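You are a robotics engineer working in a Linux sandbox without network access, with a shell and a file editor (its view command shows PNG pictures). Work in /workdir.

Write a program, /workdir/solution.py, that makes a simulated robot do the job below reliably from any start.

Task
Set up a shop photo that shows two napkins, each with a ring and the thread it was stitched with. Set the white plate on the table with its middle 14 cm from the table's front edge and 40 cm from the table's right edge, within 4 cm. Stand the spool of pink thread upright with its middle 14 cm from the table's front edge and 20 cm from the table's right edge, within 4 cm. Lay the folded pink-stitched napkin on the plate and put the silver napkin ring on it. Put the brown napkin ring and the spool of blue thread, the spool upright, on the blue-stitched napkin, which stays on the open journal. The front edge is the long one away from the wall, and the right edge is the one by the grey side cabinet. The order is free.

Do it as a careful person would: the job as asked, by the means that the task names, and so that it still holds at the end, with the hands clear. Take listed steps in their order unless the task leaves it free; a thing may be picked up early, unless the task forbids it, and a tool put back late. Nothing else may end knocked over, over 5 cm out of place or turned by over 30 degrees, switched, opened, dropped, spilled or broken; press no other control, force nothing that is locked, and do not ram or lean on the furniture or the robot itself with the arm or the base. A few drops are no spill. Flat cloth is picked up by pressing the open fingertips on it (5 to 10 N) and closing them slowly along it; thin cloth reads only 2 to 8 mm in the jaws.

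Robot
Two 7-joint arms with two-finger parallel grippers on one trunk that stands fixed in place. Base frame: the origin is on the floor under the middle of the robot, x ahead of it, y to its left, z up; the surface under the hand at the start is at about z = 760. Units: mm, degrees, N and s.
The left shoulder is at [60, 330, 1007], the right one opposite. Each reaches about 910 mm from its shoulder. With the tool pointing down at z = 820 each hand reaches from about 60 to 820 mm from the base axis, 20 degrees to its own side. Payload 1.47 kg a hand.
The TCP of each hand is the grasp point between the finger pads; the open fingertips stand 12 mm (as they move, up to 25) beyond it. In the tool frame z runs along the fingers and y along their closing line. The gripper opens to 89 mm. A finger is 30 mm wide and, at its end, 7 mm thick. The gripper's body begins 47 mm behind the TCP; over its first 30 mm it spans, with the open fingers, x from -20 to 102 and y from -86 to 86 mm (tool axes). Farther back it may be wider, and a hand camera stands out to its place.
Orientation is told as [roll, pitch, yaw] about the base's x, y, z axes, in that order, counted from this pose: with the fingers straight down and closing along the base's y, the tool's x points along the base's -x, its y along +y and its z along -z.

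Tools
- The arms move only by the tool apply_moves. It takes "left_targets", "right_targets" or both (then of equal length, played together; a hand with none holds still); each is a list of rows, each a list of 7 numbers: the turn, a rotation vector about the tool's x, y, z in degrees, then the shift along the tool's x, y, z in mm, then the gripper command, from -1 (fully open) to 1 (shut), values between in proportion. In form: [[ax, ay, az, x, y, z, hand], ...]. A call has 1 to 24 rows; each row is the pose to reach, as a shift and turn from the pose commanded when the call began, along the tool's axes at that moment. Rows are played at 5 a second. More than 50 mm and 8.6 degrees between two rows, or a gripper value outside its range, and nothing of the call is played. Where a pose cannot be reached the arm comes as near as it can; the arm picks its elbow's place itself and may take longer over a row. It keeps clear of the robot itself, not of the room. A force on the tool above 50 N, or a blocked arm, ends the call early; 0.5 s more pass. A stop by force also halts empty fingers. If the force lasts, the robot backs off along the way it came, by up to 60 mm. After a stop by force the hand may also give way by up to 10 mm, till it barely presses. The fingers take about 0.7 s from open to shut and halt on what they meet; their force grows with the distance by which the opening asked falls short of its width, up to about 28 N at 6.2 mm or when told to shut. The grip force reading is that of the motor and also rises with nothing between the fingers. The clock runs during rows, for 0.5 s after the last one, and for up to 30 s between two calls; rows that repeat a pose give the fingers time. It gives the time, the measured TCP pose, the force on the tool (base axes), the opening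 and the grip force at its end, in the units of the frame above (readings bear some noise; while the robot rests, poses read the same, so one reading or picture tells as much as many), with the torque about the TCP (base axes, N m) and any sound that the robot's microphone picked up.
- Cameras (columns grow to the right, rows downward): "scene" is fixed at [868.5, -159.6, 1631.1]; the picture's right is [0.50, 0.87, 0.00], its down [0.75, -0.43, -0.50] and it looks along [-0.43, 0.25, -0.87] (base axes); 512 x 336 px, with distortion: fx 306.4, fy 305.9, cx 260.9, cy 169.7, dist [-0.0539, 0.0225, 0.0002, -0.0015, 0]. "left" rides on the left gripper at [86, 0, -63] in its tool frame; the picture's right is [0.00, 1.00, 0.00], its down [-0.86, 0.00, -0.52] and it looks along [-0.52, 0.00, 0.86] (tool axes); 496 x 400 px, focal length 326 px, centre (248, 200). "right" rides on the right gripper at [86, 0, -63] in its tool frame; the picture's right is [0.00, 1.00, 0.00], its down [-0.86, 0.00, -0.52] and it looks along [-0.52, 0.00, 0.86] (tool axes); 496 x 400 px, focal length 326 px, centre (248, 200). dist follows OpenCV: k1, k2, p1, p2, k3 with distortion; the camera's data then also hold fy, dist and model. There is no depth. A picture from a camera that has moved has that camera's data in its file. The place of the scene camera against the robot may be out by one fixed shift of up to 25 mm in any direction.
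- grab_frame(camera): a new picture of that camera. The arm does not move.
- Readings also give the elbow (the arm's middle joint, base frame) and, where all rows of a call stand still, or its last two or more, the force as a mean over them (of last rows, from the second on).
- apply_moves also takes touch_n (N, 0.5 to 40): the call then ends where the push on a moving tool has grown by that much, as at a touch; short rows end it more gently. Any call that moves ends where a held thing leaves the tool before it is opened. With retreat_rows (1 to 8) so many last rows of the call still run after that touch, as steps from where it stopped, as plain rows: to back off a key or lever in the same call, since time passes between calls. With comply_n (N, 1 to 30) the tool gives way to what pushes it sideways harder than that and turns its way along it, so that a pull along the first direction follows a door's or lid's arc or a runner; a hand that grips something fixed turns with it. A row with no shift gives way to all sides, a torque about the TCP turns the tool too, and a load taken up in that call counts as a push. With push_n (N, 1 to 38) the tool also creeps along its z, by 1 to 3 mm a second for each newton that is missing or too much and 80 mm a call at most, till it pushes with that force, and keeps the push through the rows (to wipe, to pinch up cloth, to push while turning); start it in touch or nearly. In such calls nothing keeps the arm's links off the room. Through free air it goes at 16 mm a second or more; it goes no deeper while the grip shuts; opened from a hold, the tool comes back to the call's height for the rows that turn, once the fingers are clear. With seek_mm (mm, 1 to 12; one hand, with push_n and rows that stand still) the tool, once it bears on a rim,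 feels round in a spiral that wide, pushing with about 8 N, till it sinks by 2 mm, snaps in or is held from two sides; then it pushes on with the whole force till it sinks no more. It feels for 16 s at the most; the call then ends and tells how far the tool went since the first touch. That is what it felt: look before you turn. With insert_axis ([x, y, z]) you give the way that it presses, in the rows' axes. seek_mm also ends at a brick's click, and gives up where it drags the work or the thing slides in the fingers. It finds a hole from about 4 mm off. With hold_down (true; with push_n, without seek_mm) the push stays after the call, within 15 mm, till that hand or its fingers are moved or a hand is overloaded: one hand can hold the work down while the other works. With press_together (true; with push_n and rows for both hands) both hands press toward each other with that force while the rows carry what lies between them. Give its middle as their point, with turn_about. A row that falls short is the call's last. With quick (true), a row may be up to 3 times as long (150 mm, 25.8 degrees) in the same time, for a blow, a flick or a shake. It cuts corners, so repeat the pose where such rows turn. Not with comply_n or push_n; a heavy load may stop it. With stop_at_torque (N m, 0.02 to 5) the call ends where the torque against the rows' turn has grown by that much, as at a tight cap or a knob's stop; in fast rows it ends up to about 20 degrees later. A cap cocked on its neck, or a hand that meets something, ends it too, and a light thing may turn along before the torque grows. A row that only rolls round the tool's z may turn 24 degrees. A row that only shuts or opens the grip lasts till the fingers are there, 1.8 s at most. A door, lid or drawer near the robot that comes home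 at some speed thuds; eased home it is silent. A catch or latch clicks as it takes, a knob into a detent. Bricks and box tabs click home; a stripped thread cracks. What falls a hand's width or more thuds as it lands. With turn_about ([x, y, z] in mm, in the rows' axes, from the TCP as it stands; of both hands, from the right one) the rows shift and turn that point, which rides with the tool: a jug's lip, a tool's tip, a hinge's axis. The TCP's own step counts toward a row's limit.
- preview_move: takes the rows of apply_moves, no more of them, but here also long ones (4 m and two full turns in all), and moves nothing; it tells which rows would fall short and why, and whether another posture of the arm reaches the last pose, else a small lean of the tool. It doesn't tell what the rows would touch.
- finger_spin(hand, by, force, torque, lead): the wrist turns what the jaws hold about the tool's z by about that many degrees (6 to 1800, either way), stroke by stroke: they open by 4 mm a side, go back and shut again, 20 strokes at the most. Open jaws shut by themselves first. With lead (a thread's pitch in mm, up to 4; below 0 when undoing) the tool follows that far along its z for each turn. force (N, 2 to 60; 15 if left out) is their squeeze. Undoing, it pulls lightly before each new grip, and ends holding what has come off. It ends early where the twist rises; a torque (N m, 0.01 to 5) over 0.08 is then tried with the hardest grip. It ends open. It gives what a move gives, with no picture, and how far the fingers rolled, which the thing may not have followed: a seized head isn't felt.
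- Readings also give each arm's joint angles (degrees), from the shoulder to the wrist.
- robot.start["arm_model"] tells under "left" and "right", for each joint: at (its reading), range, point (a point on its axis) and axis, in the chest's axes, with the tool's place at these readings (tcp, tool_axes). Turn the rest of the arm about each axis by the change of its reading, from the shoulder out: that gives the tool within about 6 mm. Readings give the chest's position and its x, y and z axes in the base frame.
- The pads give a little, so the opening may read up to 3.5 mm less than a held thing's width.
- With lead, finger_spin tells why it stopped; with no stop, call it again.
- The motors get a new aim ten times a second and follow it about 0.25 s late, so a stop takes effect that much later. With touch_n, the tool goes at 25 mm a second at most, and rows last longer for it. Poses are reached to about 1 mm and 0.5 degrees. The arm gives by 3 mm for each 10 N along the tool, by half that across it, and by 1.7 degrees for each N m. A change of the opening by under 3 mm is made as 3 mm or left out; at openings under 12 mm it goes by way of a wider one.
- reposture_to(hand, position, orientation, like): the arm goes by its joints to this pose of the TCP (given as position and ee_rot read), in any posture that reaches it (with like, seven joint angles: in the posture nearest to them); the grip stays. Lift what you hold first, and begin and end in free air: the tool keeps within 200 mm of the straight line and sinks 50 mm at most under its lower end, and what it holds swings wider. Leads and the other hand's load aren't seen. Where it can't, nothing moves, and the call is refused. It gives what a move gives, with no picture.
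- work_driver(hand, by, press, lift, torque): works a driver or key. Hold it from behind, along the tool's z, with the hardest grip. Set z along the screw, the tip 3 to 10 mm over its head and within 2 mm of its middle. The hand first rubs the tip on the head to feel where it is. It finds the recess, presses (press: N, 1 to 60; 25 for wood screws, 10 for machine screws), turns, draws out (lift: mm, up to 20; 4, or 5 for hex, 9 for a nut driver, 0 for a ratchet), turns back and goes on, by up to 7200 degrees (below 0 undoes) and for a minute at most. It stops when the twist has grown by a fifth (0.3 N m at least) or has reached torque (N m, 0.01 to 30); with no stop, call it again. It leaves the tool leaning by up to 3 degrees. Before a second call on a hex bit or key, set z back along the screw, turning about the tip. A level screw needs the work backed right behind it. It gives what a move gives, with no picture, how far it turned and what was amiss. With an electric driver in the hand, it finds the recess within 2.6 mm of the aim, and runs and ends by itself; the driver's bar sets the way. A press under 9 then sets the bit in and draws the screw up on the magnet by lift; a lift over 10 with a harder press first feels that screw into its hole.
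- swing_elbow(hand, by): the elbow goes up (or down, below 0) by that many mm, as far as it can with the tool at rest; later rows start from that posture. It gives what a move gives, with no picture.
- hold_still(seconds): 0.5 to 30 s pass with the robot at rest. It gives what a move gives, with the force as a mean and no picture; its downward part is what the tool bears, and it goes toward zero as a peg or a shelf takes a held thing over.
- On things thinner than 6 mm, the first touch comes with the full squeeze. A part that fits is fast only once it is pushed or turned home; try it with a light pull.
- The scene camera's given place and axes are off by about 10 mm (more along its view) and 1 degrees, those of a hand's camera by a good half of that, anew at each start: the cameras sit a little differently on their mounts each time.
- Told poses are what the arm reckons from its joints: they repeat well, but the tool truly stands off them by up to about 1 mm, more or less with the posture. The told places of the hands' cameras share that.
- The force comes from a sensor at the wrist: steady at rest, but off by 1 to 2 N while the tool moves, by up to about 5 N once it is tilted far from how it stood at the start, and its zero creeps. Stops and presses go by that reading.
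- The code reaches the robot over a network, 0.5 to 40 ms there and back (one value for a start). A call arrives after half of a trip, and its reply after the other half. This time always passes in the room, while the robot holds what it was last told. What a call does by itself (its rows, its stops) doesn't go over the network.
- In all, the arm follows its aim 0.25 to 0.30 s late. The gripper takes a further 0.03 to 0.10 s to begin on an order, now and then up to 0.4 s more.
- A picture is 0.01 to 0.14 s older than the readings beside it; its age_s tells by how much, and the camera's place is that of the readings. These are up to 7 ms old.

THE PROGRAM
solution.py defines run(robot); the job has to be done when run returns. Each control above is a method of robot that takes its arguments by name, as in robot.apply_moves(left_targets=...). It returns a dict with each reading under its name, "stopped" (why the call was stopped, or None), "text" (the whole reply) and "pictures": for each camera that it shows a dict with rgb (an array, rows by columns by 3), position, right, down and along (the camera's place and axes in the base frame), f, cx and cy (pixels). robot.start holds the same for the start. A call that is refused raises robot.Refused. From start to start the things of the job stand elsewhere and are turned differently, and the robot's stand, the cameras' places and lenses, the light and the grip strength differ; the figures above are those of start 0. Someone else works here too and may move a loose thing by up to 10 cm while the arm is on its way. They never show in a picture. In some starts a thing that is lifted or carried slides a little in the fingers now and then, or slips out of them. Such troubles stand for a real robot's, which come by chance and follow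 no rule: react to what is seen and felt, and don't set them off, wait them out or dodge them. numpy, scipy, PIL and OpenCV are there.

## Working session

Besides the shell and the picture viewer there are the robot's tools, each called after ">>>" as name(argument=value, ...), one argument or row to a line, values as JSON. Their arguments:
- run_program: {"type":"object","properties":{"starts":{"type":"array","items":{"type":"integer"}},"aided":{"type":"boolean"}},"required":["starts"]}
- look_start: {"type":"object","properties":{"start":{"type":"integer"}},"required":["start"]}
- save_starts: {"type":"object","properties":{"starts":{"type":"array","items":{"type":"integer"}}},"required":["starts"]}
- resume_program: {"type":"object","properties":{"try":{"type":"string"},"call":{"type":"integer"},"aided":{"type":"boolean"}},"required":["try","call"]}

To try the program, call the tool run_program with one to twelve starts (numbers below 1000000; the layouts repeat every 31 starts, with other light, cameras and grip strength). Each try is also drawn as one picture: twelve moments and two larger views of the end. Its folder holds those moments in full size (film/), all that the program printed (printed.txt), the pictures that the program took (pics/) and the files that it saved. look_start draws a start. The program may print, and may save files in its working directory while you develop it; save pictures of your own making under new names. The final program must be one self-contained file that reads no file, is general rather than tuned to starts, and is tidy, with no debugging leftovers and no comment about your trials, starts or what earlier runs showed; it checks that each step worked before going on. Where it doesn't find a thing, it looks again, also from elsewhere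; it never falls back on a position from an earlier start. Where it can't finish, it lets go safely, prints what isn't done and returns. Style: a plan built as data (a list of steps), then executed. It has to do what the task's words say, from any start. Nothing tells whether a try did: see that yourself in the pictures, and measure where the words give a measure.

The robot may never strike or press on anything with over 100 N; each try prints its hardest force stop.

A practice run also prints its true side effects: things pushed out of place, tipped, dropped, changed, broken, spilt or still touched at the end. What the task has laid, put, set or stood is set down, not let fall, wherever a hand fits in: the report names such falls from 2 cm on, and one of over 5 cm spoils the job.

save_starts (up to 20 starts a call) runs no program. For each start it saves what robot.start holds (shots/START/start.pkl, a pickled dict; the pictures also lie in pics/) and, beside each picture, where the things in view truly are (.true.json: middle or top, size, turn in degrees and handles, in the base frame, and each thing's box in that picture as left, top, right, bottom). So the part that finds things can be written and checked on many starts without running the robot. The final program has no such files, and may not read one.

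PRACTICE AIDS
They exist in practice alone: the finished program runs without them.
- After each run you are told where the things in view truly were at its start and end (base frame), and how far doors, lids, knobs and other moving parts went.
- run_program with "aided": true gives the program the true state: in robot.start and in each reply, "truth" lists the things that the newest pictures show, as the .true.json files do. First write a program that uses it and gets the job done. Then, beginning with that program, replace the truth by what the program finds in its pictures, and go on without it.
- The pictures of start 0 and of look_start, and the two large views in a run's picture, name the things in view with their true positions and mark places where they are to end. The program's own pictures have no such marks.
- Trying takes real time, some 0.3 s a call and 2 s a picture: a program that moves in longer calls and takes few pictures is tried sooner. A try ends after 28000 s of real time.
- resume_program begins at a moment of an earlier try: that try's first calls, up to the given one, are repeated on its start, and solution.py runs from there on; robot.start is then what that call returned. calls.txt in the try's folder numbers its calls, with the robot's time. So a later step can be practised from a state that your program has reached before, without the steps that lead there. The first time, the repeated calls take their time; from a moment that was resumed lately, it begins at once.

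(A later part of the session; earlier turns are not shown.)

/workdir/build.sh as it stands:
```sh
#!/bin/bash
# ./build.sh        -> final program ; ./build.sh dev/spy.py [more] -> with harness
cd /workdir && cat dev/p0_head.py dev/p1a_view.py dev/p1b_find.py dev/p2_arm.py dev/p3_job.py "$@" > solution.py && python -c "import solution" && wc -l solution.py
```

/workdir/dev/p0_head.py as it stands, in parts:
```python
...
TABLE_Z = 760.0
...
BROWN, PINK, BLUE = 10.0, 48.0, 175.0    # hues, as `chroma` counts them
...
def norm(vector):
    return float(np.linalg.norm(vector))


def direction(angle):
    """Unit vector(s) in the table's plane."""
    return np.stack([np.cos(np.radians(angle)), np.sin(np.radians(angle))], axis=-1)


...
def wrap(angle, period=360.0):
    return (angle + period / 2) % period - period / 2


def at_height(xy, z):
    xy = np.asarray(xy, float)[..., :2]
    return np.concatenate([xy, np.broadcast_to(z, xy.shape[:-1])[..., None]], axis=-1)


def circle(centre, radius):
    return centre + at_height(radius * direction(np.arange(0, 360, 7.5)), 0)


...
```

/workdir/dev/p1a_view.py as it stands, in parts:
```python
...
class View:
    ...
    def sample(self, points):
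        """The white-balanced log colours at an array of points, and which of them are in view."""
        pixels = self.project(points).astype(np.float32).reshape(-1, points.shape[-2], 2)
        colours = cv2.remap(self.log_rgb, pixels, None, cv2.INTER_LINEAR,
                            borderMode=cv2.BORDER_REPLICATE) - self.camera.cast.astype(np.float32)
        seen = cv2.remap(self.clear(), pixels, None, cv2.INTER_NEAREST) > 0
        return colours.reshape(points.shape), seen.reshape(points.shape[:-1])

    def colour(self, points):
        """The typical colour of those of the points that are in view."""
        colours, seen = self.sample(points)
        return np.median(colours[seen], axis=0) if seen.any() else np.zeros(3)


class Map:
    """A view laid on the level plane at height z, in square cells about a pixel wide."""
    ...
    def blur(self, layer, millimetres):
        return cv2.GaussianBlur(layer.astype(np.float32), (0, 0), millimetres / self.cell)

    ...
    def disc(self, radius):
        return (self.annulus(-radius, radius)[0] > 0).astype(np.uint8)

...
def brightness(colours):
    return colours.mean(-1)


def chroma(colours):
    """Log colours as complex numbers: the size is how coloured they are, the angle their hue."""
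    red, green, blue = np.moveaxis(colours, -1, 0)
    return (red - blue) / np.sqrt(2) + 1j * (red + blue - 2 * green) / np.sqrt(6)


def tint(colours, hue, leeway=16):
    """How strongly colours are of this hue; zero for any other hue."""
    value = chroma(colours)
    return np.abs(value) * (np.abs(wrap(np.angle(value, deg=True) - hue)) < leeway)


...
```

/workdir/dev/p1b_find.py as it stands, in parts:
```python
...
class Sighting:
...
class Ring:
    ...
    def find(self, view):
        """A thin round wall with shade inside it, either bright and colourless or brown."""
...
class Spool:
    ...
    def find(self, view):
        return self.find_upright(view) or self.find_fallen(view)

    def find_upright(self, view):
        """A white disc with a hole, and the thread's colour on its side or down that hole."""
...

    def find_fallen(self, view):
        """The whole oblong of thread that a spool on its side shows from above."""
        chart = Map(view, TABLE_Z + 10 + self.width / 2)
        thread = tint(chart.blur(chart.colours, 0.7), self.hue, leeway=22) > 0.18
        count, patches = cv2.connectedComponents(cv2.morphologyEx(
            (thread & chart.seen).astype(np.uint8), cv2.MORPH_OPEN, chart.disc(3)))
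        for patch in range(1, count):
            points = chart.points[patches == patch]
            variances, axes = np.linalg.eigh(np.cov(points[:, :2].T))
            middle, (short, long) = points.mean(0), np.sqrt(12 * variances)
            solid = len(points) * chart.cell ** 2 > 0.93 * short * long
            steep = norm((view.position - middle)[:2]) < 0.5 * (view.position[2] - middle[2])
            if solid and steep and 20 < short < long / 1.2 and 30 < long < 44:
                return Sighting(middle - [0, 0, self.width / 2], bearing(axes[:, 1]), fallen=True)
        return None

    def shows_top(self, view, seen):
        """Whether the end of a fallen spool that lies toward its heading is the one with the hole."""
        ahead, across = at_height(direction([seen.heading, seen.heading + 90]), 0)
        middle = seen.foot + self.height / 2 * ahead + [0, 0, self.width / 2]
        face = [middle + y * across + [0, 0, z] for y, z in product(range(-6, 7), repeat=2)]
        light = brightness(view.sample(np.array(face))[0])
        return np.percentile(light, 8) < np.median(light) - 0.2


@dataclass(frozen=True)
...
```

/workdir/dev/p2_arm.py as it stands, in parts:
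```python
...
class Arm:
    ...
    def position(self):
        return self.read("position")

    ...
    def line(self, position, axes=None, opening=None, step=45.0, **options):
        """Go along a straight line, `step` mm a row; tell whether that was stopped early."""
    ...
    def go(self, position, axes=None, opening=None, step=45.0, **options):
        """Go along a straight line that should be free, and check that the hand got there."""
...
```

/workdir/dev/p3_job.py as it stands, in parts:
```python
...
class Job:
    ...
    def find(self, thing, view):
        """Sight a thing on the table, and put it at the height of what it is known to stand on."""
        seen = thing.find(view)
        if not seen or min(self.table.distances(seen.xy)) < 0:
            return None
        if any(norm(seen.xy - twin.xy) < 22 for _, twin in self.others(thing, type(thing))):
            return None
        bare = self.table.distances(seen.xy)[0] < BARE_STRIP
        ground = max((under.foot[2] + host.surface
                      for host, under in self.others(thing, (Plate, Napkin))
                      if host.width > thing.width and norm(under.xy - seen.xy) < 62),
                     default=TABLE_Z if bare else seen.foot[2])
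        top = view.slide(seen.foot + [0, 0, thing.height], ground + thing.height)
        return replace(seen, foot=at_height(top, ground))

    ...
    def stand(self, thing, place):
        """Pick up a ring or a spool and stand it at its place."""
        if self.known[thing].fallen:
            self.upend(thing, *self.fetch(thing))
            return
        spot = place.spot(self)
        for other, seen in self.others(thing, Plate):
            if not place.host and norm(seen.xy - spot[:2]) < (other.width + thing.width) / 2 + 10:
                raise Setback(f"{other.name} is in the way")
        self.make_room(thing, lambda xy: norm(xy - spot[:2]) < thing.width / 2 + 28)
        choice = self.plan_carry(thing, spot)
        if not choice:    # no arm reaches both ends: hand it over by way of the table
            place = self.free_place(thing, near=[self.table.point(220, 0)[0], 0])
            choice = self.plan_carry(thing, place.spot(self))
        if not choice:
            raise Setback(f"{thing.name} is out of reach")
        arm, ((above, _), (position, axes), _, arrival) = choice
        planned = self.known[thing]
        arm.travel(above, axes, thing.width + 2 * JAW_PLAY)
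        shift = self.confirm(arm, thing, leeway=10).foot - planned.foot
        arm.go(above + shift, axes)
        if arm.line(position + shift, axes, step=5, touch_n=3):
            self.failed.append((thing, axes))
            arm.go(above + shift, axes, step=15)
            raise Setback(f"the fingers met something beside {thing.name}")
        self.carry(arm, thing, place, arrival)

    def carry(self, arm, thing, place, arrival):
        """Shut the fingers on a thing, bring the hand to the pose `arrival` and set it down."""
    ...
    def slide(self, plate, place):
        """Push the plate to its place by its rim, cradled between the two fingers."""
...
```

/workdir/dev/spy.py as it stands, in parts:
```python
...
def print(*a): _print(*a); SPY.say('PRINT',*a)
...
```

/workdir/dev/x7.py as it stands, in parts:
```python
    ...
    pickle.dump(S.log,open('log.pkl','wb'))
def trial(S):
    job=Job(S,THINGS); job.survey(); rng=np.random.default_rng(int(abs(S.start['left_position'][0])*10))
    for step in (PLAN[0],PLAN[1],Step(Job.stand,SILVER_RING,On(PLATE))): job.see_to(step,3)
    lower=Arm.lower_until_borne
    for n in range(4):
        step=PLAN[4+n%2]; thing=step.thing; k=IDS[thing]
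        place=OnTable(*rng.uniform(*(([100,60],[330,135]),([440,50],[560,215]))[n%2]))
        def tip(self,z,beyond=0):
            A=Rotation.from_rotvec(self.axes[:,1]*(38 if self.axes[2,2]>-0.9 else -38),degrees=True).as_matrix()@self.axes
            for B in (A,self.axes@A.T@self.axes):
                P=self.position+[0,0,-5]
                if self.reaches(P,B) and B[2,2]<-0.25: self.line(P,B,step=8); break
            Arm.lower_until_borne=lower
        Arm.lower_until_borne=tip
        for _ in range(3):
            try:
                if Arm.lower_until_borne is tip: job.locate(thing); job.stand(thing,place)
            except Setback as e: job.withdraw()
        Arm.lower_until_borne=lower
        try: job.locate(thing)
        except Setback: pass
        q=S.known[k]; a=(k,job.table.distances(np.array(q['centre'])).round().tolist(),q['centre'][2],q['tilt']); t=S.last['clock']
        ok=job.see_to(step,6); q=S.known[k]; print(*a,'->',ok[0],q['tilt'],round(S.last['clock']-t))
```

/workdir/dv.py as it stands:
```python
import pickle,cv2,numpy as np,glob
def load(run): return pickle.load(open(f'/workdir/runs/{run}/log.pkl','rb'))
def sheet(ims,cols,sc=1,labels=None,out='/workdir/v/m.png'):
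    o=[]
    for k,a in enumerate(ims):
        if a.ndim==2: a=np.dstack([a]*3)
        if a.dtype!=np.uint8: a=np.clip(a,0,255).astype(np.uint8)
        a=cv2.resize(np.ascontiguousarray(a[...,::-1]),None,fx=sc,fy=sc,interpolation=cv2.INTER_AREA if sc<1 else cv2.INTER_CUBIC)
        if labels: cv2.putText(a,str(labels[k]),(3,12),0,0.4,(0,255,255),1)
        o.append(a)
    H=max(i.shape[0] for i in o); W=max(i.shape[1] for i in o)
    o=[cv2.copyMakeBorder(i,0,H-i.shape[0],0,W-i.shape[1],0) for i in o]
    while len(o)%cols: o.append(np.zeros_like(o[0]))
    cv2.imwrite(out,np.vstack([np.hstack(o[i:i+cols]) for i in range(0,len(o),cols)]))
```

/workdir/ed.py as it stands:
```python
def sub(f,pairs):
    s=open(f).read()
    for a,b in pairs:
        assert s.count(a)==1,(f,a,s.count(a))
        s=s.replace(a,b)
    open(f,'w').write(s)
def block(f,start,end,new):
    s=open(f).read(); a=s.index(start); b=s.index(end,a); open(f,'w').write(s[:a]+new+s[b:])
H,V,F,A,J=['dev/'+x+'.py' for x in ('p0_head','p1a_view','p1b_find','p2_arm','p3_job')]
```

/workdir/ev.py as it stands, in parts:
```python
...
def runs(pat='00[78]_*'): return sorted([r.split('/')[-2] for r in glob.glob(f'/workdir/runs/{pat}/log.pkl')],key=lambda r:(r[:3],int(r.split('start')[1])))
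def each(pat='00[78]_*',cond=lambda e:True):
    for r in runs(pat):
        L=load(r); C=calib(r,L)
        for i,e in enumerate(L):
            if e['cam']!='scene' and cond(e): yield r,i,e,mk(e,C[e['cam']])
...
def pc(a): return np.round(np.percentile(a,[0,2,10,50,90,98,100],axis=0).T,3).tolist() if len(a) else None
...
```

>>> run_program(
  starts=[27,26],
  aided=true,
)

```text
start 27: the program ran to its end; ended at 731 s after 550 calls; force stops 0; side effects: thread blue tipped; thread pink tipped; picture: runs/028_start27/film.png
truly, at the start (base frame, mm): white plate middle [365.0, 63.0, 768.0], turned -95.0 degrees; table front strip top [395.0, 580.0, 760.0], turned -90.0 degrees; thread spool middle [618.0, -125.0, 783.0], turned -123.0 degrees; thread spool middle [769.0, -141.0, 783.0], turned 174.0 degrees; blue stitched napkin middle [816.0, 93.0, 785.0], its own corners [[900.0, 68.0, 783.0], [898.0, 74.0, 785.0], [894.0, 71.0, 786.0], [895.0, 69.0, 786.0]], 27% lying open; napkin ring middle [498.0, -121.0, 774.0], turned -25.0 degrees; pink stitched napkin middle [395.0, 460.0, 762.0], its own corners [[308.0, 460.0, 761.0], [311.0, 455.0, 762.0], [313.0, 458.0, 763.0], [312.0, 461.0, 763.0]], 27% lying open; napkin ring middle [305.0, -126.0, 774.0], turned 15.0 degrees; left clip lever middle [612.0, 398.0, 788.0], turned to -1.4 degrees (shut -29.0, open 20.0); binder clip middle [599.0, 406.0, 780.0], turned -123.0 degrees; right clip lever middle [614.0, 20.0, 788.0], turned to -1.3 degrees (shut -29.0, open 20.0); binder clip middle [602.0, 11.0, 780.0], turned -52.0 degrees; napkin box lid middle [750.0, 343.0, 808.0], turned to -0.0 degrees (shut 0.0, open 150.0)
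truly, at the end (base frame, mm): white plate middle [402.0, 203.0, 768.0], turned -95.0 degrees; table front strip top [395.0, 580.0, 760.0], turned -90.0 degrees; thread spool middle [391.0, -158.0, 774.0], turned -62.0 degrees; thread spool middle [380.0, -35.0, 774.0], turned -159.0 degrees; blue stitched napkin middle [816.0, 93.0, 785.0], its own corners [[900.0, 69.0, 783.0], [898.0, 74.0, 785.0], [894.0, 71.0, 786.0], [895.0, 69.0, 786.0]], 27% lying open; napkin ring middle [821.0, 121.0, 799.0], turned 4.0 degrees; pink stitched napkin middle [395.0, 460.0, 762.0], its own corners [[308.0, 460.0, 761.0], [311.0, 455.0, 762.0], [313.0, 458.0, 763.0], [312.0, 461.0, 763.0]], 27% lying open; napkin ring middle [403.0, 203.0, 780.0], turned 55.0 degrees; ink pencil middle [739.0, 527.0, 768.0], turned -90.0 degrees; ink pencil middle [737.0, 516.0, 768.0], turned -90.0 degrees; ink pencil middle [740.0, 538.0, 768.0], turned -90.0 degrees; ink pencil middle [737.0, 548.0, 768.0], turned -90.0 degrees; ink pencil middle [739.0, 559.0, 768.0], turned -90.0 degrees; ink pencil middle [740.0, 569.0, 768.0], turned -90.0 degrees; ink pencil middle [737.0, 580.0, 768.0], turned -90.0 degrees; pencil tin middle [740.0, 565.0, 769.0], turned -90.0 degrees
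truly, parts that move: left clip lever turns from -29 (shut) to 20 (open) degrees: -1.4 at the start, -1.4 to -1.4 on the way, -1.4 at the end; right clip lever turns from -29 (shut) to 20 (open) degrees: -1.3 at the start, -1.3 to -0.7 on the way, -1.3 at the end; napkin box lid turns from 0 (shut) to 150 (open) degrees: -0 at the start, -0 to -0 on the way, -0 at the end; journal cover turns from 180 (shut) to 0 (open) degrees: -0 at the start, -0 to -0 on the way, -0 at the end; basket handle turns from 0 (shut) to 180 (open) degrees: -0 at the start, -0 to -0 on the way, -0 at the end
pink [235.0, 83.0] 781.0 0 -> True 0 32
Setback with the blue spool: the fingers met something beside the blue spool
Setback with the blue spool: the fingers met something beside the blue spool
Setback with the blue spool: the fingers met something beside the blue spool
Setback with the blue spool: the fingers met something beside the blue spool
Setback with the blue spool: the fingers met something beside the blue spool
Setback with the blue spool: the fingers met something beside the blue spool
blue [501.0, 188.0] 789.0 0 -> False 0 143
Setback with the pink spool: the pink spool was not found
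pink [131.0, 39.0] 774.0 90 -> False 90 40
Setback with the blue spool: the blue spool was not found
blue [484.0, 168.0] 782.0 90 -> False 90 120

start 26: the program ran to its end; ended at 628 s after 513 calls; force stops 0; side effects: thread blue tipped; picture: runs/028_start26/film.png
truly, at the start (base frame, mm): white plate middle [467.0, 130.0, 768.0], turned -117.0 degrees; thread spool middle [609.0, -98.0, 783.0], turned 90.0 degrees; thread spool middle [685.0, -104.0, 783.0], turned 10.0 degrees; blue stitched napkin middle [866.0, 143.0, 785.0], its own corners [[950.0, 118.0, 783.0], [948.0, 124.0, 785.0], [944.0, 121.0, 786.0], [945.0, 119.0, 786.0]], 27% lying open; napkin ring middle [548.0, -86.0, 774.0], turned 35.0 degrees; pink stitched napkin middle [445.0, 510.0, 762.0], its own corners [[358.0, 510.0, 761.0], [361.0, 505.0, 762.0], [363.0, 508.0, 763.0], [362.0, 511.0, 763.0]], 27% lying open; napkin ring middle [439.0, -79.0, 774.0], turned 109.0 degrees; right clip lever middle [664.0, 70.0, 788.0], turned to -1.3 degrees (shut -29.0, open 20.0); binder clip middle [652.0, 61.0, 780.0], turned -52.0 degrees; left clip lever middle [662.0, 448.0, 788.0], turned to -1.4 degrees (shut -29.0, open 20.0)
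truly, at the end (base frame, mm): white plate middle [453.0, 252.0, 768.0], turned -117.0 degrees; thread spool middle [853.0, -76.0, 776.0], turned -78.0 degrees; blue stitched napkin middle [866.0, 143.0, 785.0], its own corners [[950.0, 118.0, 783.0], [948.0, 124.0, 785.0], [944.0, 121.0, 786.0], [945.0, 119.0, 786.0]], 27% lying open; napkin ring middle [871.0, 170.0, 799.0], turned 64.0 degrees; pink stitched napkin middle [445.0, 510.0, 762.0], its own corners [[358.0, 510.0, 761.0], [361.0, 505.0, 762.0], [363.0, 508.0, 763.0], [362.0, 511.0, 763.0]], 27% lying open; ink pencil middle [789.0, 577.0, 768.0], turned -90.0 degrees; ink pencil middle [787.0, 566.0, 768.0], turned -90.0 degrees; ink pencil middle [790.0, 588.0, 768.0], turned -90.0 degrees; ink pencil middle [787.0, 598.0, 768.0], turned -90.0 degrees; ink pencil middle [789.0, 609.0, 768.0], turned -90.0 degrees; ink pencil middle [790.0, 619.0, 768.0], turned -90.0 degrees; ink pencil middle [787.0, 630.0, 768.0], turned -90.0 degrees; pencil tin middle [790.0, 615.0, 769.0], turned -90.0 degrees; ink pencil middle [789.0, 641.0, 768.0], turned -90.0 degrees; ink pencil middle [790.0, 651.0, 768.0], turned -90.0 degrees; ink pencil middle [787.0, 662.0, 768.0], turned -90.0 degrees
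truly, parts that move: right clip lever turns from -29 (shut) to 20 (open) degrees: -1.3 at the start, -1.3 to -1.3 on the way, -1.3 at the end; left clip lever turns from -29 (shut) to 20 (open) degrees: -1.4 at the start, -1.4 to -1.4 on the way, -1.4 at the end; napkin box lid turns from 0 (shut) to 150 (open) degrees: -0 at the start, -0 to -0 on the way, -0 at the end; journal cover turns from 180 (shut) to 0 (open) degrees: -0 at the start, -0 to -0 on the way, -0 at the end; basket handle turns from 0 (shut) to 180 (open) degrees: -0 at the start, -0 to -0 on the way, -0 at the end
pink [186.0, 70.0] 781.0 0 -> True 0 34
Setback with the blue spool: the blue spool was not found
blue [541.0, 72.0] 776.0 90 -> False 90 42
pink [139.0, 199.0] 781.0 0 -> True 0 2
Setback with the blue spool: the blue spool was not found
blue [541.0, 72.0] 776.0 90 -> False 90 42
```

```bash
cd /workdir && python - <<'E'
from ev import *
ims=[];lab=[]
for pat,k,hue in (('028_start27','pink',PINK),('028_start27','blue',BLUE),('028_start26','blue',BLUE)):
  n=0
  for r,i,e,view in each(pat):
    q=e['known'].get(k)
    if e['tag'].startswith('locate:'+k) and q['tilt']==90 and n<4:
        n+=1; c=np.array(q['centre']); z=chroma(view.colour(circle(c,6)))
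        chart = Map(view, TABLE_Z + 24)
        thread = tint(chart.blur(chart.colours, 0.7), hue, leeway=22) > 0.18
        count, patches = cv2.connectedComponents(cv2.morphologyEx((thread & chart.seen).astype(np.uint8), cv2.MORPH_OPEN, chart.disc(3)))
        o=[]
        for patch in range(1, count):
            points = chart.points[patches == patch]
            variances, axes = np.linalg.eigh(np.cov(points[:, :2].T)); middle, (short, long) = points.mean(0), np.sqrt(12 * variances)
            if norm((middle-c)[:2])<30: o.append(np.round([short,long,len(points)*chart.cell**2/short/long],2))
        print(r,i,k,round(abs(z),2),round(np.angle(z,deg=True)),o,Spool('',hue).find(view))
        ims.append(view.rgb); lab.append(i)
sheet(ims,4,.6,lab)
E
grep -n "met something" -B4 runs/028_start27/log.txt | cut -c1-150 | head -24
```

```text
028_start27 72 pink 0.3 56 [array([25.96, 30.8 ,  1.01])] None
028_start27 73 pink 0.3 56 [array([27.78, 31.  ,  1.01])] None
028_start27 74 pink 0.3 56 [array([25.7 , 30.21,  1.01])] None
028_start27 75 pink 0.3 56 [array([26.86, 29.88,  1.01])] None
028_start27 109 blue 0.73 176 [array([26.84, 32.52,  1.01])] Sighting(foot=array([745.86, -28.02, 770.  ]), heading=89.18292904349236, fallen=True)
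028_start27 110 blue 0.76 176 [array([26.68, 32.28,  1.02])] Sighting(foot=array([745.89, -29.52, 770.  ]), heading=93.46801623430716, fallen=True)
028_start27 112 blue 0.75 176 [array([26.53, 31.85,  1.01])] Sighting(foot=array([746.36, -30.37, 770.  ]), heading=99.35349840861552, fallen=True)
028_start27 113 blue 0.68 174 [array([25.95, 31.05,  1.02])] None
028_start26 44 blue 0.72 177 [array([26.68, 31.27,  1.02])] None
028_start26 45 blue 0.74 177 [array([27.94, 30.96,  1.02])] None
028_start26 46 blue 0.73 176 [array([26.41, 31.08,  1.02])] None
028_start26 47 blue 0.64 175 [array([27.01, 30.98,  1.02])] None
220-   saw blue [762.9  -8.5 768. ] 0  err 1.7 
221-304.3 stand:blue left [730.9, 7.0, 858.7] F [0.6, 0.3, 0.2] w 47.9 0.0  
222-307.6 stand:blue left [756.2, -5.4, 810.2] F [0.7, 0.2, 0.3] w 47.9 0.1 stopped in row 13 (left hand): the force on the tool changed by as much as
223-309.1 stand:blue left [730.9, 6.8, 859.6] F [0.5, 0.4, 0.1] w 47.9 0.0  
224:PRINT Setback with the blue spool: the fingers met something beside the blue spool
--
239-   saw blue [762.7  -8.5 760. ] 0  err 1.7 
240-327.2 stand:blue right [720.8, -28.3, 851.6] F [0.2, 0.0, -0.6] w 48.3 0.1  
241-330.4 stand:blue right [749.6, -15.1, 809.8] F [0.9, -0.2, 0.8] w 48.3 0.0 stopped in row 13 (right hand): the force on the tool changed by as muc
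242-332.1 stand:blue right [718.4, -27.3, 850.5] F [0.3, 0.3, -0.7] w 48.3 0.1  
243:PRINT Setback with the blue spool: the fingers met something beside the blue spool
--
257-   saw blue [762.8  -8.6 768. ] 0  err 1.6 
258-350.4 stand:blue left [685.2, 6.2, 857.6] F [0.6, 0.6, 0.0] w 47.5 0.1  
259-354.6 stand:blue left [746.8, -6.6, 809.1] F [0.0, 0.2, 1.2] w 47.5 0.2 stopped in row 18 (left hand): the force on the tool changed by as much as
260-356.5 stand:blue left [685.8, 6.5, 856.8] F [0.6, 0.4, 0.1] w 47.5 0.0  
261:PRINT Setback with the blue spool: the fingers met something beside the blue spool
--
277-   saw blue [763.3  -8.3 760. ] 0  err 2.2 
278-376.9 stand:blue right [728.0, -56.6, 851.6] F [0.1, 0.5, -0.7] w 48.3 0.1  
279-380.6 stand:blue right [755.9, -20.0, 803.2] F [0.0, 0.2, -0.4] w 48.3 0.1 stopped in row 16 (right hand): the force on the tool changed by as muc
280-382.3 stand:blue right [728.0, -58.2, 850.5] F [0.2, 0.7, -1.2] w 48.3 0.0  
281:PRINT Setback with the blue spool: the fingers met something beside the blue spool
--
```

View /workdir/v/m.png

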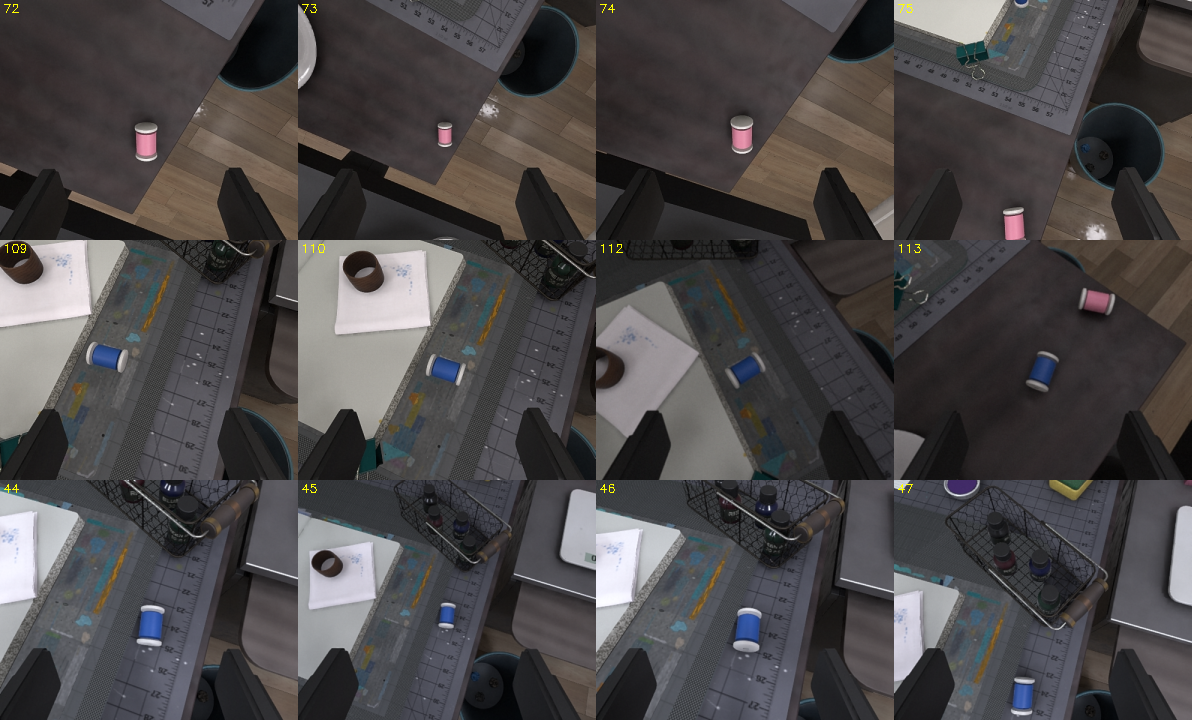

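```bash
cd /workdir && python - <<'E'
from ed import *
block(F,"    def find_fallen","    def shows_top",'''    def find_fallen(self, view):
        """The whole oblong of thread, between two white ends, that it then shows from above."""
        chart = Map(view, TABLE_Z + 10 + self.width / 2)
        thread = chart.seen & (tint(chart.blur(chart.colours, 0.7), self.hue, leeway=22) > 0.18)
        count, patches = cv2.connectedComponents(
            cv2.morphologyEx(thread.astype(np.uint8), cv2.MORPH_OPEN, chart.disc(3)))
        ends = np.array(list(product((-19, 19), range(-12, 13))))

        def fit(points, heading):
            axes, middle = at_height(direction([heading, heading + 90]), 0), points.mean(0)
            inside = np.all(abs((points - middle) @ axes.T) < [17, 12], axis=1)
            return 3 * inside.mean() + brightness(view.sample(middle + ends @ axes)[0]).mean()

        for points in (chart.points[patches == patch] for patch in range(1, count)):
            middle = points.mean(0)
            short, long = np.sqrt(12 * np.linalg.eigvalsh(np.cov(points[:, :2].T)))
            solid = len(points) * chart.cell ** 2 > 0.96 * short * long
            steep = norm((view.position - middle)[:2]) < 0.6 * (view.position[2] - middle[2])
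            if solid and steep and short > 22 and 27 < long < 42:
                if view.sample(circle(middle, 27))[1].all():
                    heading = max(range(0, 180, 2), key=partial(fit, points))
                    return Sighting(middle - [0, 0, self.width / 2], heading, fallen=True)
        return None

''')
sub(J,[('''        top = view.slide(seen.foot + [0, 0, thing.height], ground + thing.height)
        return replace(seen, foot=at_height(top, ground))''','''        height = thing.width / 2 if seen.fallen else thing.height
        top = view.slide(seen.foot + [0, 0, height], ground + height)
        return replace(seen, foot=at_height(top, ground))'''),
('''        if arm.line(position + shift, axes, step=5, touch_n=3):
            self.failed.append((thing, axes))
''','''        if arm.line(position + shift, axes, step=5, touch_n=3):
            arm.go(arm.position - 2 * axes[:, 2], axes)
        short = norm(position + shift - arm.position)
        if short > 0.33 * thing.height:
            self.failed.append((thing, axes))
'''),
("self.carry(arm, thing, place, arrival)\n\n    def carry","self.carry(arm, thing, place, (arrival[0] - short * arrival[1][:, 2], arrival[1]))\n\n    def carry")])
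E
cat > t10.py <<'E'
from ev import *
from multiprocessing import Pool
cv2.setNumThreads(1)
def job(pat):
    out=[]
    for r,i,e,view in each(pat,cond=lambda e:e['tag'].split()[0] not in ('down','shut','set','push','lift','over') and not e['tag'].startswith('follow')):
        for k,hue in (('pink',PINK),('blue',BLUE)):
            q=e['known'].get(k)
            if not q: continue
            c=np.array(q['centre']); S=Spool('',hue); s=S.find_fallen(view); ob=norm((view.position-c)[:2])/(view.position[2]-c[2])
            if s and S.find_upright(view): 
                if 45<q['tilt']<135: out.append(('UPRIGHT?',r,i,k))
                else: out.append(('shadowed',r,i,k,round(ob,2)))
            elif 45<q['tilt']<135:
                if s: out.append(('ok',r,i,k,round(norm(s.xy-c[:2]),1),round(wrap(s.heading-q['yaw']-90,180)),round(ob,2),c[2]))
                elif ob<.55 and view.sample(circle(c,30))[1].all(): out.append(('MISS',r,i,k,round(ob,2)))
            elif s: out.append(('FALSE',r,i,k,s.foot.round(),round(ob,2)))
    return out
with Pool(2) as p: R=sum(p.map(job,runs(sys.argv[1])),[])
ok=[x for x in R if x[0]=='ok']; print(len(ok),pc([x[4:6] for x in ok])); print('shadowed',pc([x[4] for x in R if x[0]=='shadowed']),sum(x[0]=='shadowed' for x in R))
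for x in [x for x in R if x[0] not in('ok','shadowed') or x[0]=='ok' and (x[4]>8 or abs(x[5])>10)][:30]: print(*x)
E
time python t10.py '0[12]*'
```

```text
multiprocessing.pool.RemoteTraceback: 
"""
Traceback (most recent call last):
  File "/workdir/t10.py", line 6, in job
    for r,i,e,view in each(pat,cond=lambda e:e['tag'].split()[0] not in ('down','shut','set','push','lift','over') and not e['tag'].startswith('follow')):
                      ~~~~^^^^^^^^^^^^^^^^^^^^^^^^^^^^^^^^^^^^^^^^^^^^^^^^^^^^^^^^^^^^^^^^^^^^^^^^^^^^^^^^^^^^^^^^^^^^^^^^^^^^^^^^^^^^^^^^^^^^^^^^^^^^^^^
  File "/workdir/ev.py", line 26, in each
    L=load(r); C=calib(r,L)
                 ~~~~~^^^^^
  File "/workdir/ev.py", line 17, in calib
    cam=Camera(); n=cam.calibrate([mk(e,cam) for e in L if e['cam']==c and e['tag'] in ('calib','survey','bnap')]); out[c]=(cam.mount_error,cam.cast,n)
                    ~~~~~~~~~~~~~^^^^^^^^^^^^^^^^^^^^^^^^^^^^^^^^^^^^^^^^^^^^^^^^^^^^^^^^^^^^^^^^^^^^^^^^^^^^^^^^^
  File "<string>", line 97, in calibrate
ValueError: need at least one array to concatenate
"""

The above exception was the direct cause of the following exception:

Traceback (most recent call last):
  File "/workdir/t10.py", line 19, in <module>
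    with Pool(2) as p: R=sum(p.map(job,runs(sys.argv[1])),[])
                             ~~~~~^^^^^^^^^^^^^^^^^^^^^^^
ValueError: need at least one array to concatenate

real	0m50.781s
user	1m31.681s
sys	0m7.612s
```

```bash
cd /workdir && mv runs/025_* runs/026_* runs/027_* old/; time python t10.py '0[12]*'
```

```text
67 [[0.2, 0.332, 0.56, 2.0, 4.44, 5.472, 5.8], [-6.0, -5.68, -4.0, 0.0, 3.0, 4.68, 6.0]]
shadowed None 0
real	1m5.130s
user	1m38.873s
sys	0m9.737s
```

```bash
cd /workdir && python - <<'E'
from ed import *
sub('dev/x7.py',[("(38 if self.axes[2,2]>-0.9 else -38)","rng.choice([50,-50])"),("B[2,2]<-0.25","B[2,2]<-0.25 and B[2,0]>-0.55"),
("def trial(S):","""_top=Spool.shows_top
def top(self,view,seen):
    ahead, across = at_height(direction([seen.heading, seen.heading + 90]), 0)
    middle = seen.foot + self.height / 2 * ahead + [0, 0, self.width / 2]
    light = brightness(view.sample(np.array([middle + y * across + [0, 0, z] for y, z in product(range(-6, 7), repeat=2)]))[0])
    print('hole %.2f'%(np.median(light)-np.percentile(light,8))); return _top(self,view,seen)
Spool.shows_top=top
def trial(S):""")])
E
./build.sh dev/spy.py dev/x7.py
```

```text
1301 solution.py
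```

>>> run_program(
  starts=[26,28,29],
  aided=true,
)

```text
start 26: the program ran to its end; ended at 427 s after 326 calls; force stops 0; side effects: none; picture: runs/029_start26/film.png
truly, at the start (base frame, mm): white plate middle [467.0, 130.0, 768.0], turned -117.0 degrees; thread spool middle [609.0, -98.0, 783.0], turned 90.0 degrees; thread spool middle [685.0, -104.0, 783.0], turned 10.0 degrees; blue stitched napkin middle [866.0, 143.0, 785.0], its own corners [[950.0, 118.0, 783.0], [948.0, 124.0, 785.0], [944.0, 121.0, 786.0], [945.0, 119.0, 786.0]], 27% lying open; napkin ring middle [548.0, -86.0, 774.0], turned 35.0 degrees; pink stitched napkin middle [445.0, 510.0, 762.0], its own corners [[358.0, 510.0, 761.0], [361.0, 505.0, 762.0], [363.0, 508.0, 763.0], [362.0, 511.0, 763.0]], 27% lying open; napkin ring middle [439.0, -79.0, 774.0], turned 109.0 degrees; right clip lever middle [664.0, 70.0, 788.0], turned to -1.3 degrees (shut -29.0, open 20.0); binder clip middle [652.0, 61.0, 780.0], turned -52.0 degrees; left clip lever middle [662.0, 448.0, 788.0], turned to -1.4 degrees (shut -29.0, open 20.0)
truly, at the end (base frame, mm): white plate middle [452.0, 251.0, 768.0], turned -117.0 degrees; thread spool middle [451.0, 50.0, 781.0], turned 105.0 degrees; thread spool middle [853.0, 108.0, 807.0], turned 44.0 degrees; blue stitched napkin middle [866.0, 143.0, 785.0], its own corners [[950.0, 118.0, 783.0], [948.0, 124.0, 785.0], [944.0, 121.0, 786.0], [945.0, 119.0, 786.0]], 27% lying open; napkin ring middle [869.0, 170.0, 799.0], turned 64.0 degrees; pink stitched napkin middle [445.0, 510.0, 762.0], its own corners [[358.0, 510.0, 761.0], [361.0, 505.0, 762.0], [363.0, 508.0, 763.0], [362.0, 511.0, 763.0]],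 27% lying open; napkin ring middle [451.0, 251.0, 780.0], turned 147.0 degrees; art journal middle [819.0, 166.0, 775.0], turned -90.0 degrees; stained plastic board middle [827.0, 129.0, 767.0], turned -90.0 degrees; right clip lever middle [664.0, 70.0, 788.0], turned to -1.3 degrees (shut -29.0, open 20.0); binder clip middle [652.0, 61.0, 780.0], turned -52.0 degrees; glass work board middle [866.0, 251.0, 764.0], turned -90.0 degrees; napkin box lid middle [800.0, 393.0, 808.0], turned to -0.0 degrees (shut 0.0, open 150.0); journal cover middle [820.0, 375.0, 776.0], turned to -0.0 degrees (shut 180.0, open 0.0); clear napkin box middle [804.0, 394.0, 795.0], turned -76.0 degrees; red stitched napkin middle [804.0, 395.0, 786.0], its own corners [[730.0, 439.0, 786.0], [730.0, 436.0, 786.0], [734.0, 437.0, 788.0], [734.0, 440.0, 788.0]], 27% lying open
truly, parts that move: right clip lever turns from -29 (shut) to 20 (open) degrees: -1.3 at the start, -1.3 to -0.7 on the way, -1.3 at the end; left clip lever turns from -29 (shut) to 20 (open) degrees: -1.4 at the start, -1.4 to -1.4 on the way, -1.4 at the end; napkin box lid turns from 0 (shut) to 150 (open) degrees: -0 at the start, -0 to -0 on the way, -0 at the end; journal cover turns from 180 (shut) to 0 (open) degrees: -0 at the start, -0 to -0 on the way, -0 at the end; basket handle turns from 0 (shut) to 180 (open) degrees: -0 at the start, -0 to -0 on the way, -0 at the end
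pink [215.0, 98.0] 781.0 0 -> True 0 34
blue [482.0, 155.0] 789.0 0 -> True 0 40
pink [140.0, 199.0] 781.0 0 -> True 0 2
blue [501.0, 187.0] 789.0 0 -> True 0 40

start 28: the program ran to its end; ended at 443 s after 330 calls; force stops 0; side effects: none; picture: runs/029_start28/film.png
truly, at the start (base frame, mm): white plate middle [383.0, 72.0, 768.0], turned -31.0 degrees; table front strip top [395.0, 580.0, 760.0], turned -90.0 degrees; thread spool middle [632.0, -150.0, 783.0], turned -166.0 degrees; thread spool middle [780.0, -175.0, 783.0], turned 137.0 degrees; blue stitched napkin middle [816.0, 93.0, 785.0], its own corners [[900.0, 68.0, 783.0], [898.0, 74.0, 785.0], [894.0, 71.0, 786.0], [895.0, 69.0, 786.0]], 27% lying open; napkin ring middle [441.0, -150.0, 774.0], turned -76.0 degrees; pink stitched napkin middle [395.0, 460.0, 762.0], its own corners [[308.0, 460.0, 761.0], [311.0, 455.0, 762.0], [313.0, 458.0, 763.0], [312.0, 461.0, 763.0]], 27% lying open; napkin ring middle [345.0, -147.0, 774.0], turned 174.0 degrees; right clip lever middle [614.0, 20.0, 788.0], turned to -1.3 degrees (shut -29.0, open 20.0); binder clip middle [602.0, 11.0, 780.0], turned -52.0 degrees; left clip lever middle [612.0, 398.0, 788.0], turned to -1.4 degrees (shut -29.0, open 20.0); binder clip middle [599.0, 406.0, 780.0], turned -123.0 degrees; art journal middle [769.0, 116.0, 775.0], turned -90.0 degrees; napkin box lid middle [750.0, 343.0, 808.0], turned to -0.0 degrees (shut 0.0, open 150.0); stained plastic board middle [777.0, 79.0, 767.0], turned -90.0 degrees; clear napkin box middle [754.0, 344.0, 795.0], turned -76.0 degrees
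truly, at the end (base frame, mm): white plate middle [403.0, 202.0, 768.0], turned -31.0 degrees; thread spool middle [402.0, 0.0, 781.0], turned -131.0 degrees; thread spool middle [804.0, 60.0, 807.0], turned 151.0 degrees; blue stitched napkin middle [816.0, 93.0, 785.0], its own corners [[900.0, 68.0, 783.0], [898.0, 74.0, 785.0], [894.0, 71.0, 786.0], [895.0, 69.0, 786.0]], 27% lying open; napkin ring middle [823.0, 119.0, 799.0], turned -39.0 degrees; pink stitched napkin middle [395.0, 460.0, 762.0], its own corners [[308.0, 460.0, 761.0], [311.0, 455.0, 762.0], [313.0, 458.0, 763.0], [312.0, 461.0, 763.0]], 27% lying open; napkin ring middle [403.0, 203.0, 780.0], turned -149.0 degrees; art journal middle [769.0, 116.0, 775.0], turned -90.0 degrees; stained plastic board middle [777.0, 79.0, 767.0], turned -90.0 degrees; right clip lever middle [614.0, 20.0, 788.0], turned to -1.3 degrees (shut -29.0, open 20.0); binder clip middle [602.0, 11.0, 780.0], turned -52.0 degrees; glass work board middle [816.0, 201.0, 764.0], turned -90.0 degrees; napkin box lid middle [750.0, 343.0, 808.0], turned to -0.0 degrees (shut 0.0, open 150.0); journal cover middle [770.0, 325.0, 776.0], turned to -0.0 degrees (shut 180.0, open 0.0); clear napkin box middle [754.0, 344.0, 795.0], turned -76.0 degrees; red stitched napkin middle [754.0, 345.0, 786.0], its own corners [[680.0, 389.0, 786.0], [680.0, 386.0, 786.0], [684.0, 387.0, 788.0], [684.0, 390.0, 788.0]], 27% lying open
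truly, parts that move: right clip lever turns from -29 (shut) to 20 (open) degrees: -1.3 at the start, -1.3 to -1.3 on the way, -1.3 at the end; left clip lever turns from -29 (shut) to 20 (open) degrees: -1.4 at the start, -1.4 to -1.4 on the way, -1.4 at the end; napkin box lid turns from 0 (shut) to 150 (open) degrees: -0 at the start, -0 to -0 on the way, -0 at the end; journal cover turns from 180 (shut) to 0 (open) degrees: -0 at the start, -0 to -0 on the way, -0 at the end; basket handle turns from 0 (shut) to 180 (open) degrees: -0 at the start, -0 to -0 on the way, -0 at the end
pink [216.0, 105.0] 781.0 0 -> True 0 31
blue [534.0, 102.0] 788.0 0 -> True 0 58
pink [138.0, 199.0] 781.0 0 -> True 0 2
blue [511.0, 210.0] 804.0 0 -> True 0 50

start 29: the program ran to its end; ended at 811 s after 645 calls; force stops 0; side effects: thread blue tipped; thread pink tipped; thread blue is still touched; thread pink was dropped, not set down; thread spool was let fall 21 cm into its place; picture: runs/029_start29/film.png
truly, at the start (base frame, mm): white plate middle [378.0, 135.0, 768.0], turned 173.0 degrees; table front strip top [345.0, 630.0, 760.0], turned -90.0 degrees; thread spool middle [532.0, -115.0, 783.0], turned 133.0 degrees; thread spool middle [622.0, -111.0, 783.0], turned 144.0 degrees; blue stitched napkin middle [766.0, 143.0, 785.0], its own corners [[850.0, 118.0, 783.0], [848.0, 124.0, 785.0], [844.0, 121.0, 786.0], [845.0, 119.0, 786.0]], 27% lying open; napkin ring middle [454.0, -62.0, 774.0], turned 178.0 degrees; pink stitched napkin middle [345.0, 510.0, 762.0], its own corners [[258.0, 510.0, 761.0], [261.0, 505.0, 762.0], [263.0, 508.0, 763.0], [262.0, 511.0, 763.0]], 27% lying open; napkin ring middle [360.0, -62.0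, 774.0], turned -6.0 degrees; right clip lever middle [564.0, 70.0, 788.0], turned to -1.3 degrees (shut -29.0, open 20.0); binder clip middle [552.0, 61.0, 780.0], turned -52.0 degrees; left clip lever middle [562.0, 448.0, 788.0], turned to -1.4 degrees (shut -29.0, open 20.0); binder clip middle [549.0, 456.0, 780.0], turned -123.0 degrees; napkin box lid middle [700.0, 393.0, 808.0], turned to -0.0 degrees (shut 0.0, open 150.0); art journal middle [719.0, 166.0, 775.0], turned -90.0 degrees; clear napkin box middle [704.0, 394.0, 795.0], turned -76.0 degrees; red stitched napkin middle [704.0, 395.0, 786.0], its own corners [[630.0, 439.0, 786.0], [630.0, 436.0, 786.0], [634.0, 437.0, 788.0], [634.0, 440.0, 788.0]], 27% lying open
truly, at the end (base frame, mm): white plate middle [355.0, 253.0, 768.0], turned 171.0 degrees; table front strip top [345.0, 630.0, 760.0], turned -90.0 degrees; thread spool middle [303.0, 629.0, 774.0], turned -76.0 degrees; thread spool middle [653.0, 602.0, 1014.0], turned -61.0 degrees; blue stitched napkin middle [766.0, 143.0, 785.0], its own corners [[850.0, 118.0, 783.0], [848.0, 124.0, 785.0], [844.0, 121.0, 786.0], [845.0, 119.0, 786.0]], 27% lying open; napkin ring middle [770.0, 169.0, 799.0], turned -148.0 degrees; pink stitched napkin middle [345.0, 510.0, 762.0], its own corners [[258.0, 510.0, 761.0], [261.0, 505.0, 762.0], [263.0, 508.0, 763.0], [262.0, 511.0, 763.0]], 27% lying open; napkin ring middle [355.0, 253.0, 780.0], turned 31.0 degrees; ink pencil middle [687.0, 566.0, 768.0], turned -90.0 degrees; ink pencil middle [689.0, 577.0, 768.0], turned -90.0 degrees; ink pencil middle [690.0, 588.0, 768.0], turned -90.0 degrees; ink pencil middle [687.0, 598.0, 768.0], turned -90.0 degrees; ink pencil middle [689.0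, 609.0, 768.0], turned -90.0 degrees; ink pencil middle [690.0, 619.0, 768.0], turned -90.0 degrees; ink pencil middle [687.0, 630.0, 768.0], turned -90.0 degrees; pencil tin middle [690.0, 615.0, 769.0], turned -90.0 degrees
truly, parts that move: right clip lever turns from -29 (shut) to 20 (open) degrees: -1.3 at the start, -1.3 to -1.3 on the way, -1.3 at the end; left clip lever turns from -29 (shut) to 20 (open) degrees: -1.4 at the start, -1.4 to -1.4 on the way, -1.4 at the end; napkin box lid turns from 0 (shut) to 150 (open) degrees: -0 at the start, -0 to -0 on the way, -0 at the end; journal cover turns from 180 (shut) to 0 (open) degrees: -0 at the start, -0 to -0 on the way, -0 at the end; basket handle turns from 0 (shut) to 180 (open) degrees: -0 at the start, -0 to -0 on the way, -0 at the end
Setback with the pink spool: the right hand fell short of its aim
Setback with the pink spool: the fingers missed the pink spool
Setback with the pink spool: the pink spool lies where the hand can't tilt
Setback with the pink spool: the fingers missed the pink spool
Setback with the pink spool: the pink spool was not found
pink [321.0, 35.0] 783.0 0 -> False 42 152
blue [509.0, 81.0] 783.0 0 -> True 0 43
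Setback with the pink spool: the pink spool was not found
pink [436.0, 753.0] 1013.0 42 -> False 42 40
Setback with the blue spool: the fingers missed the blue spool
Setback with the blue spool: the blue spool was not found
blue [122.0, 145.0] 774.0 90 -> False 42 87
```

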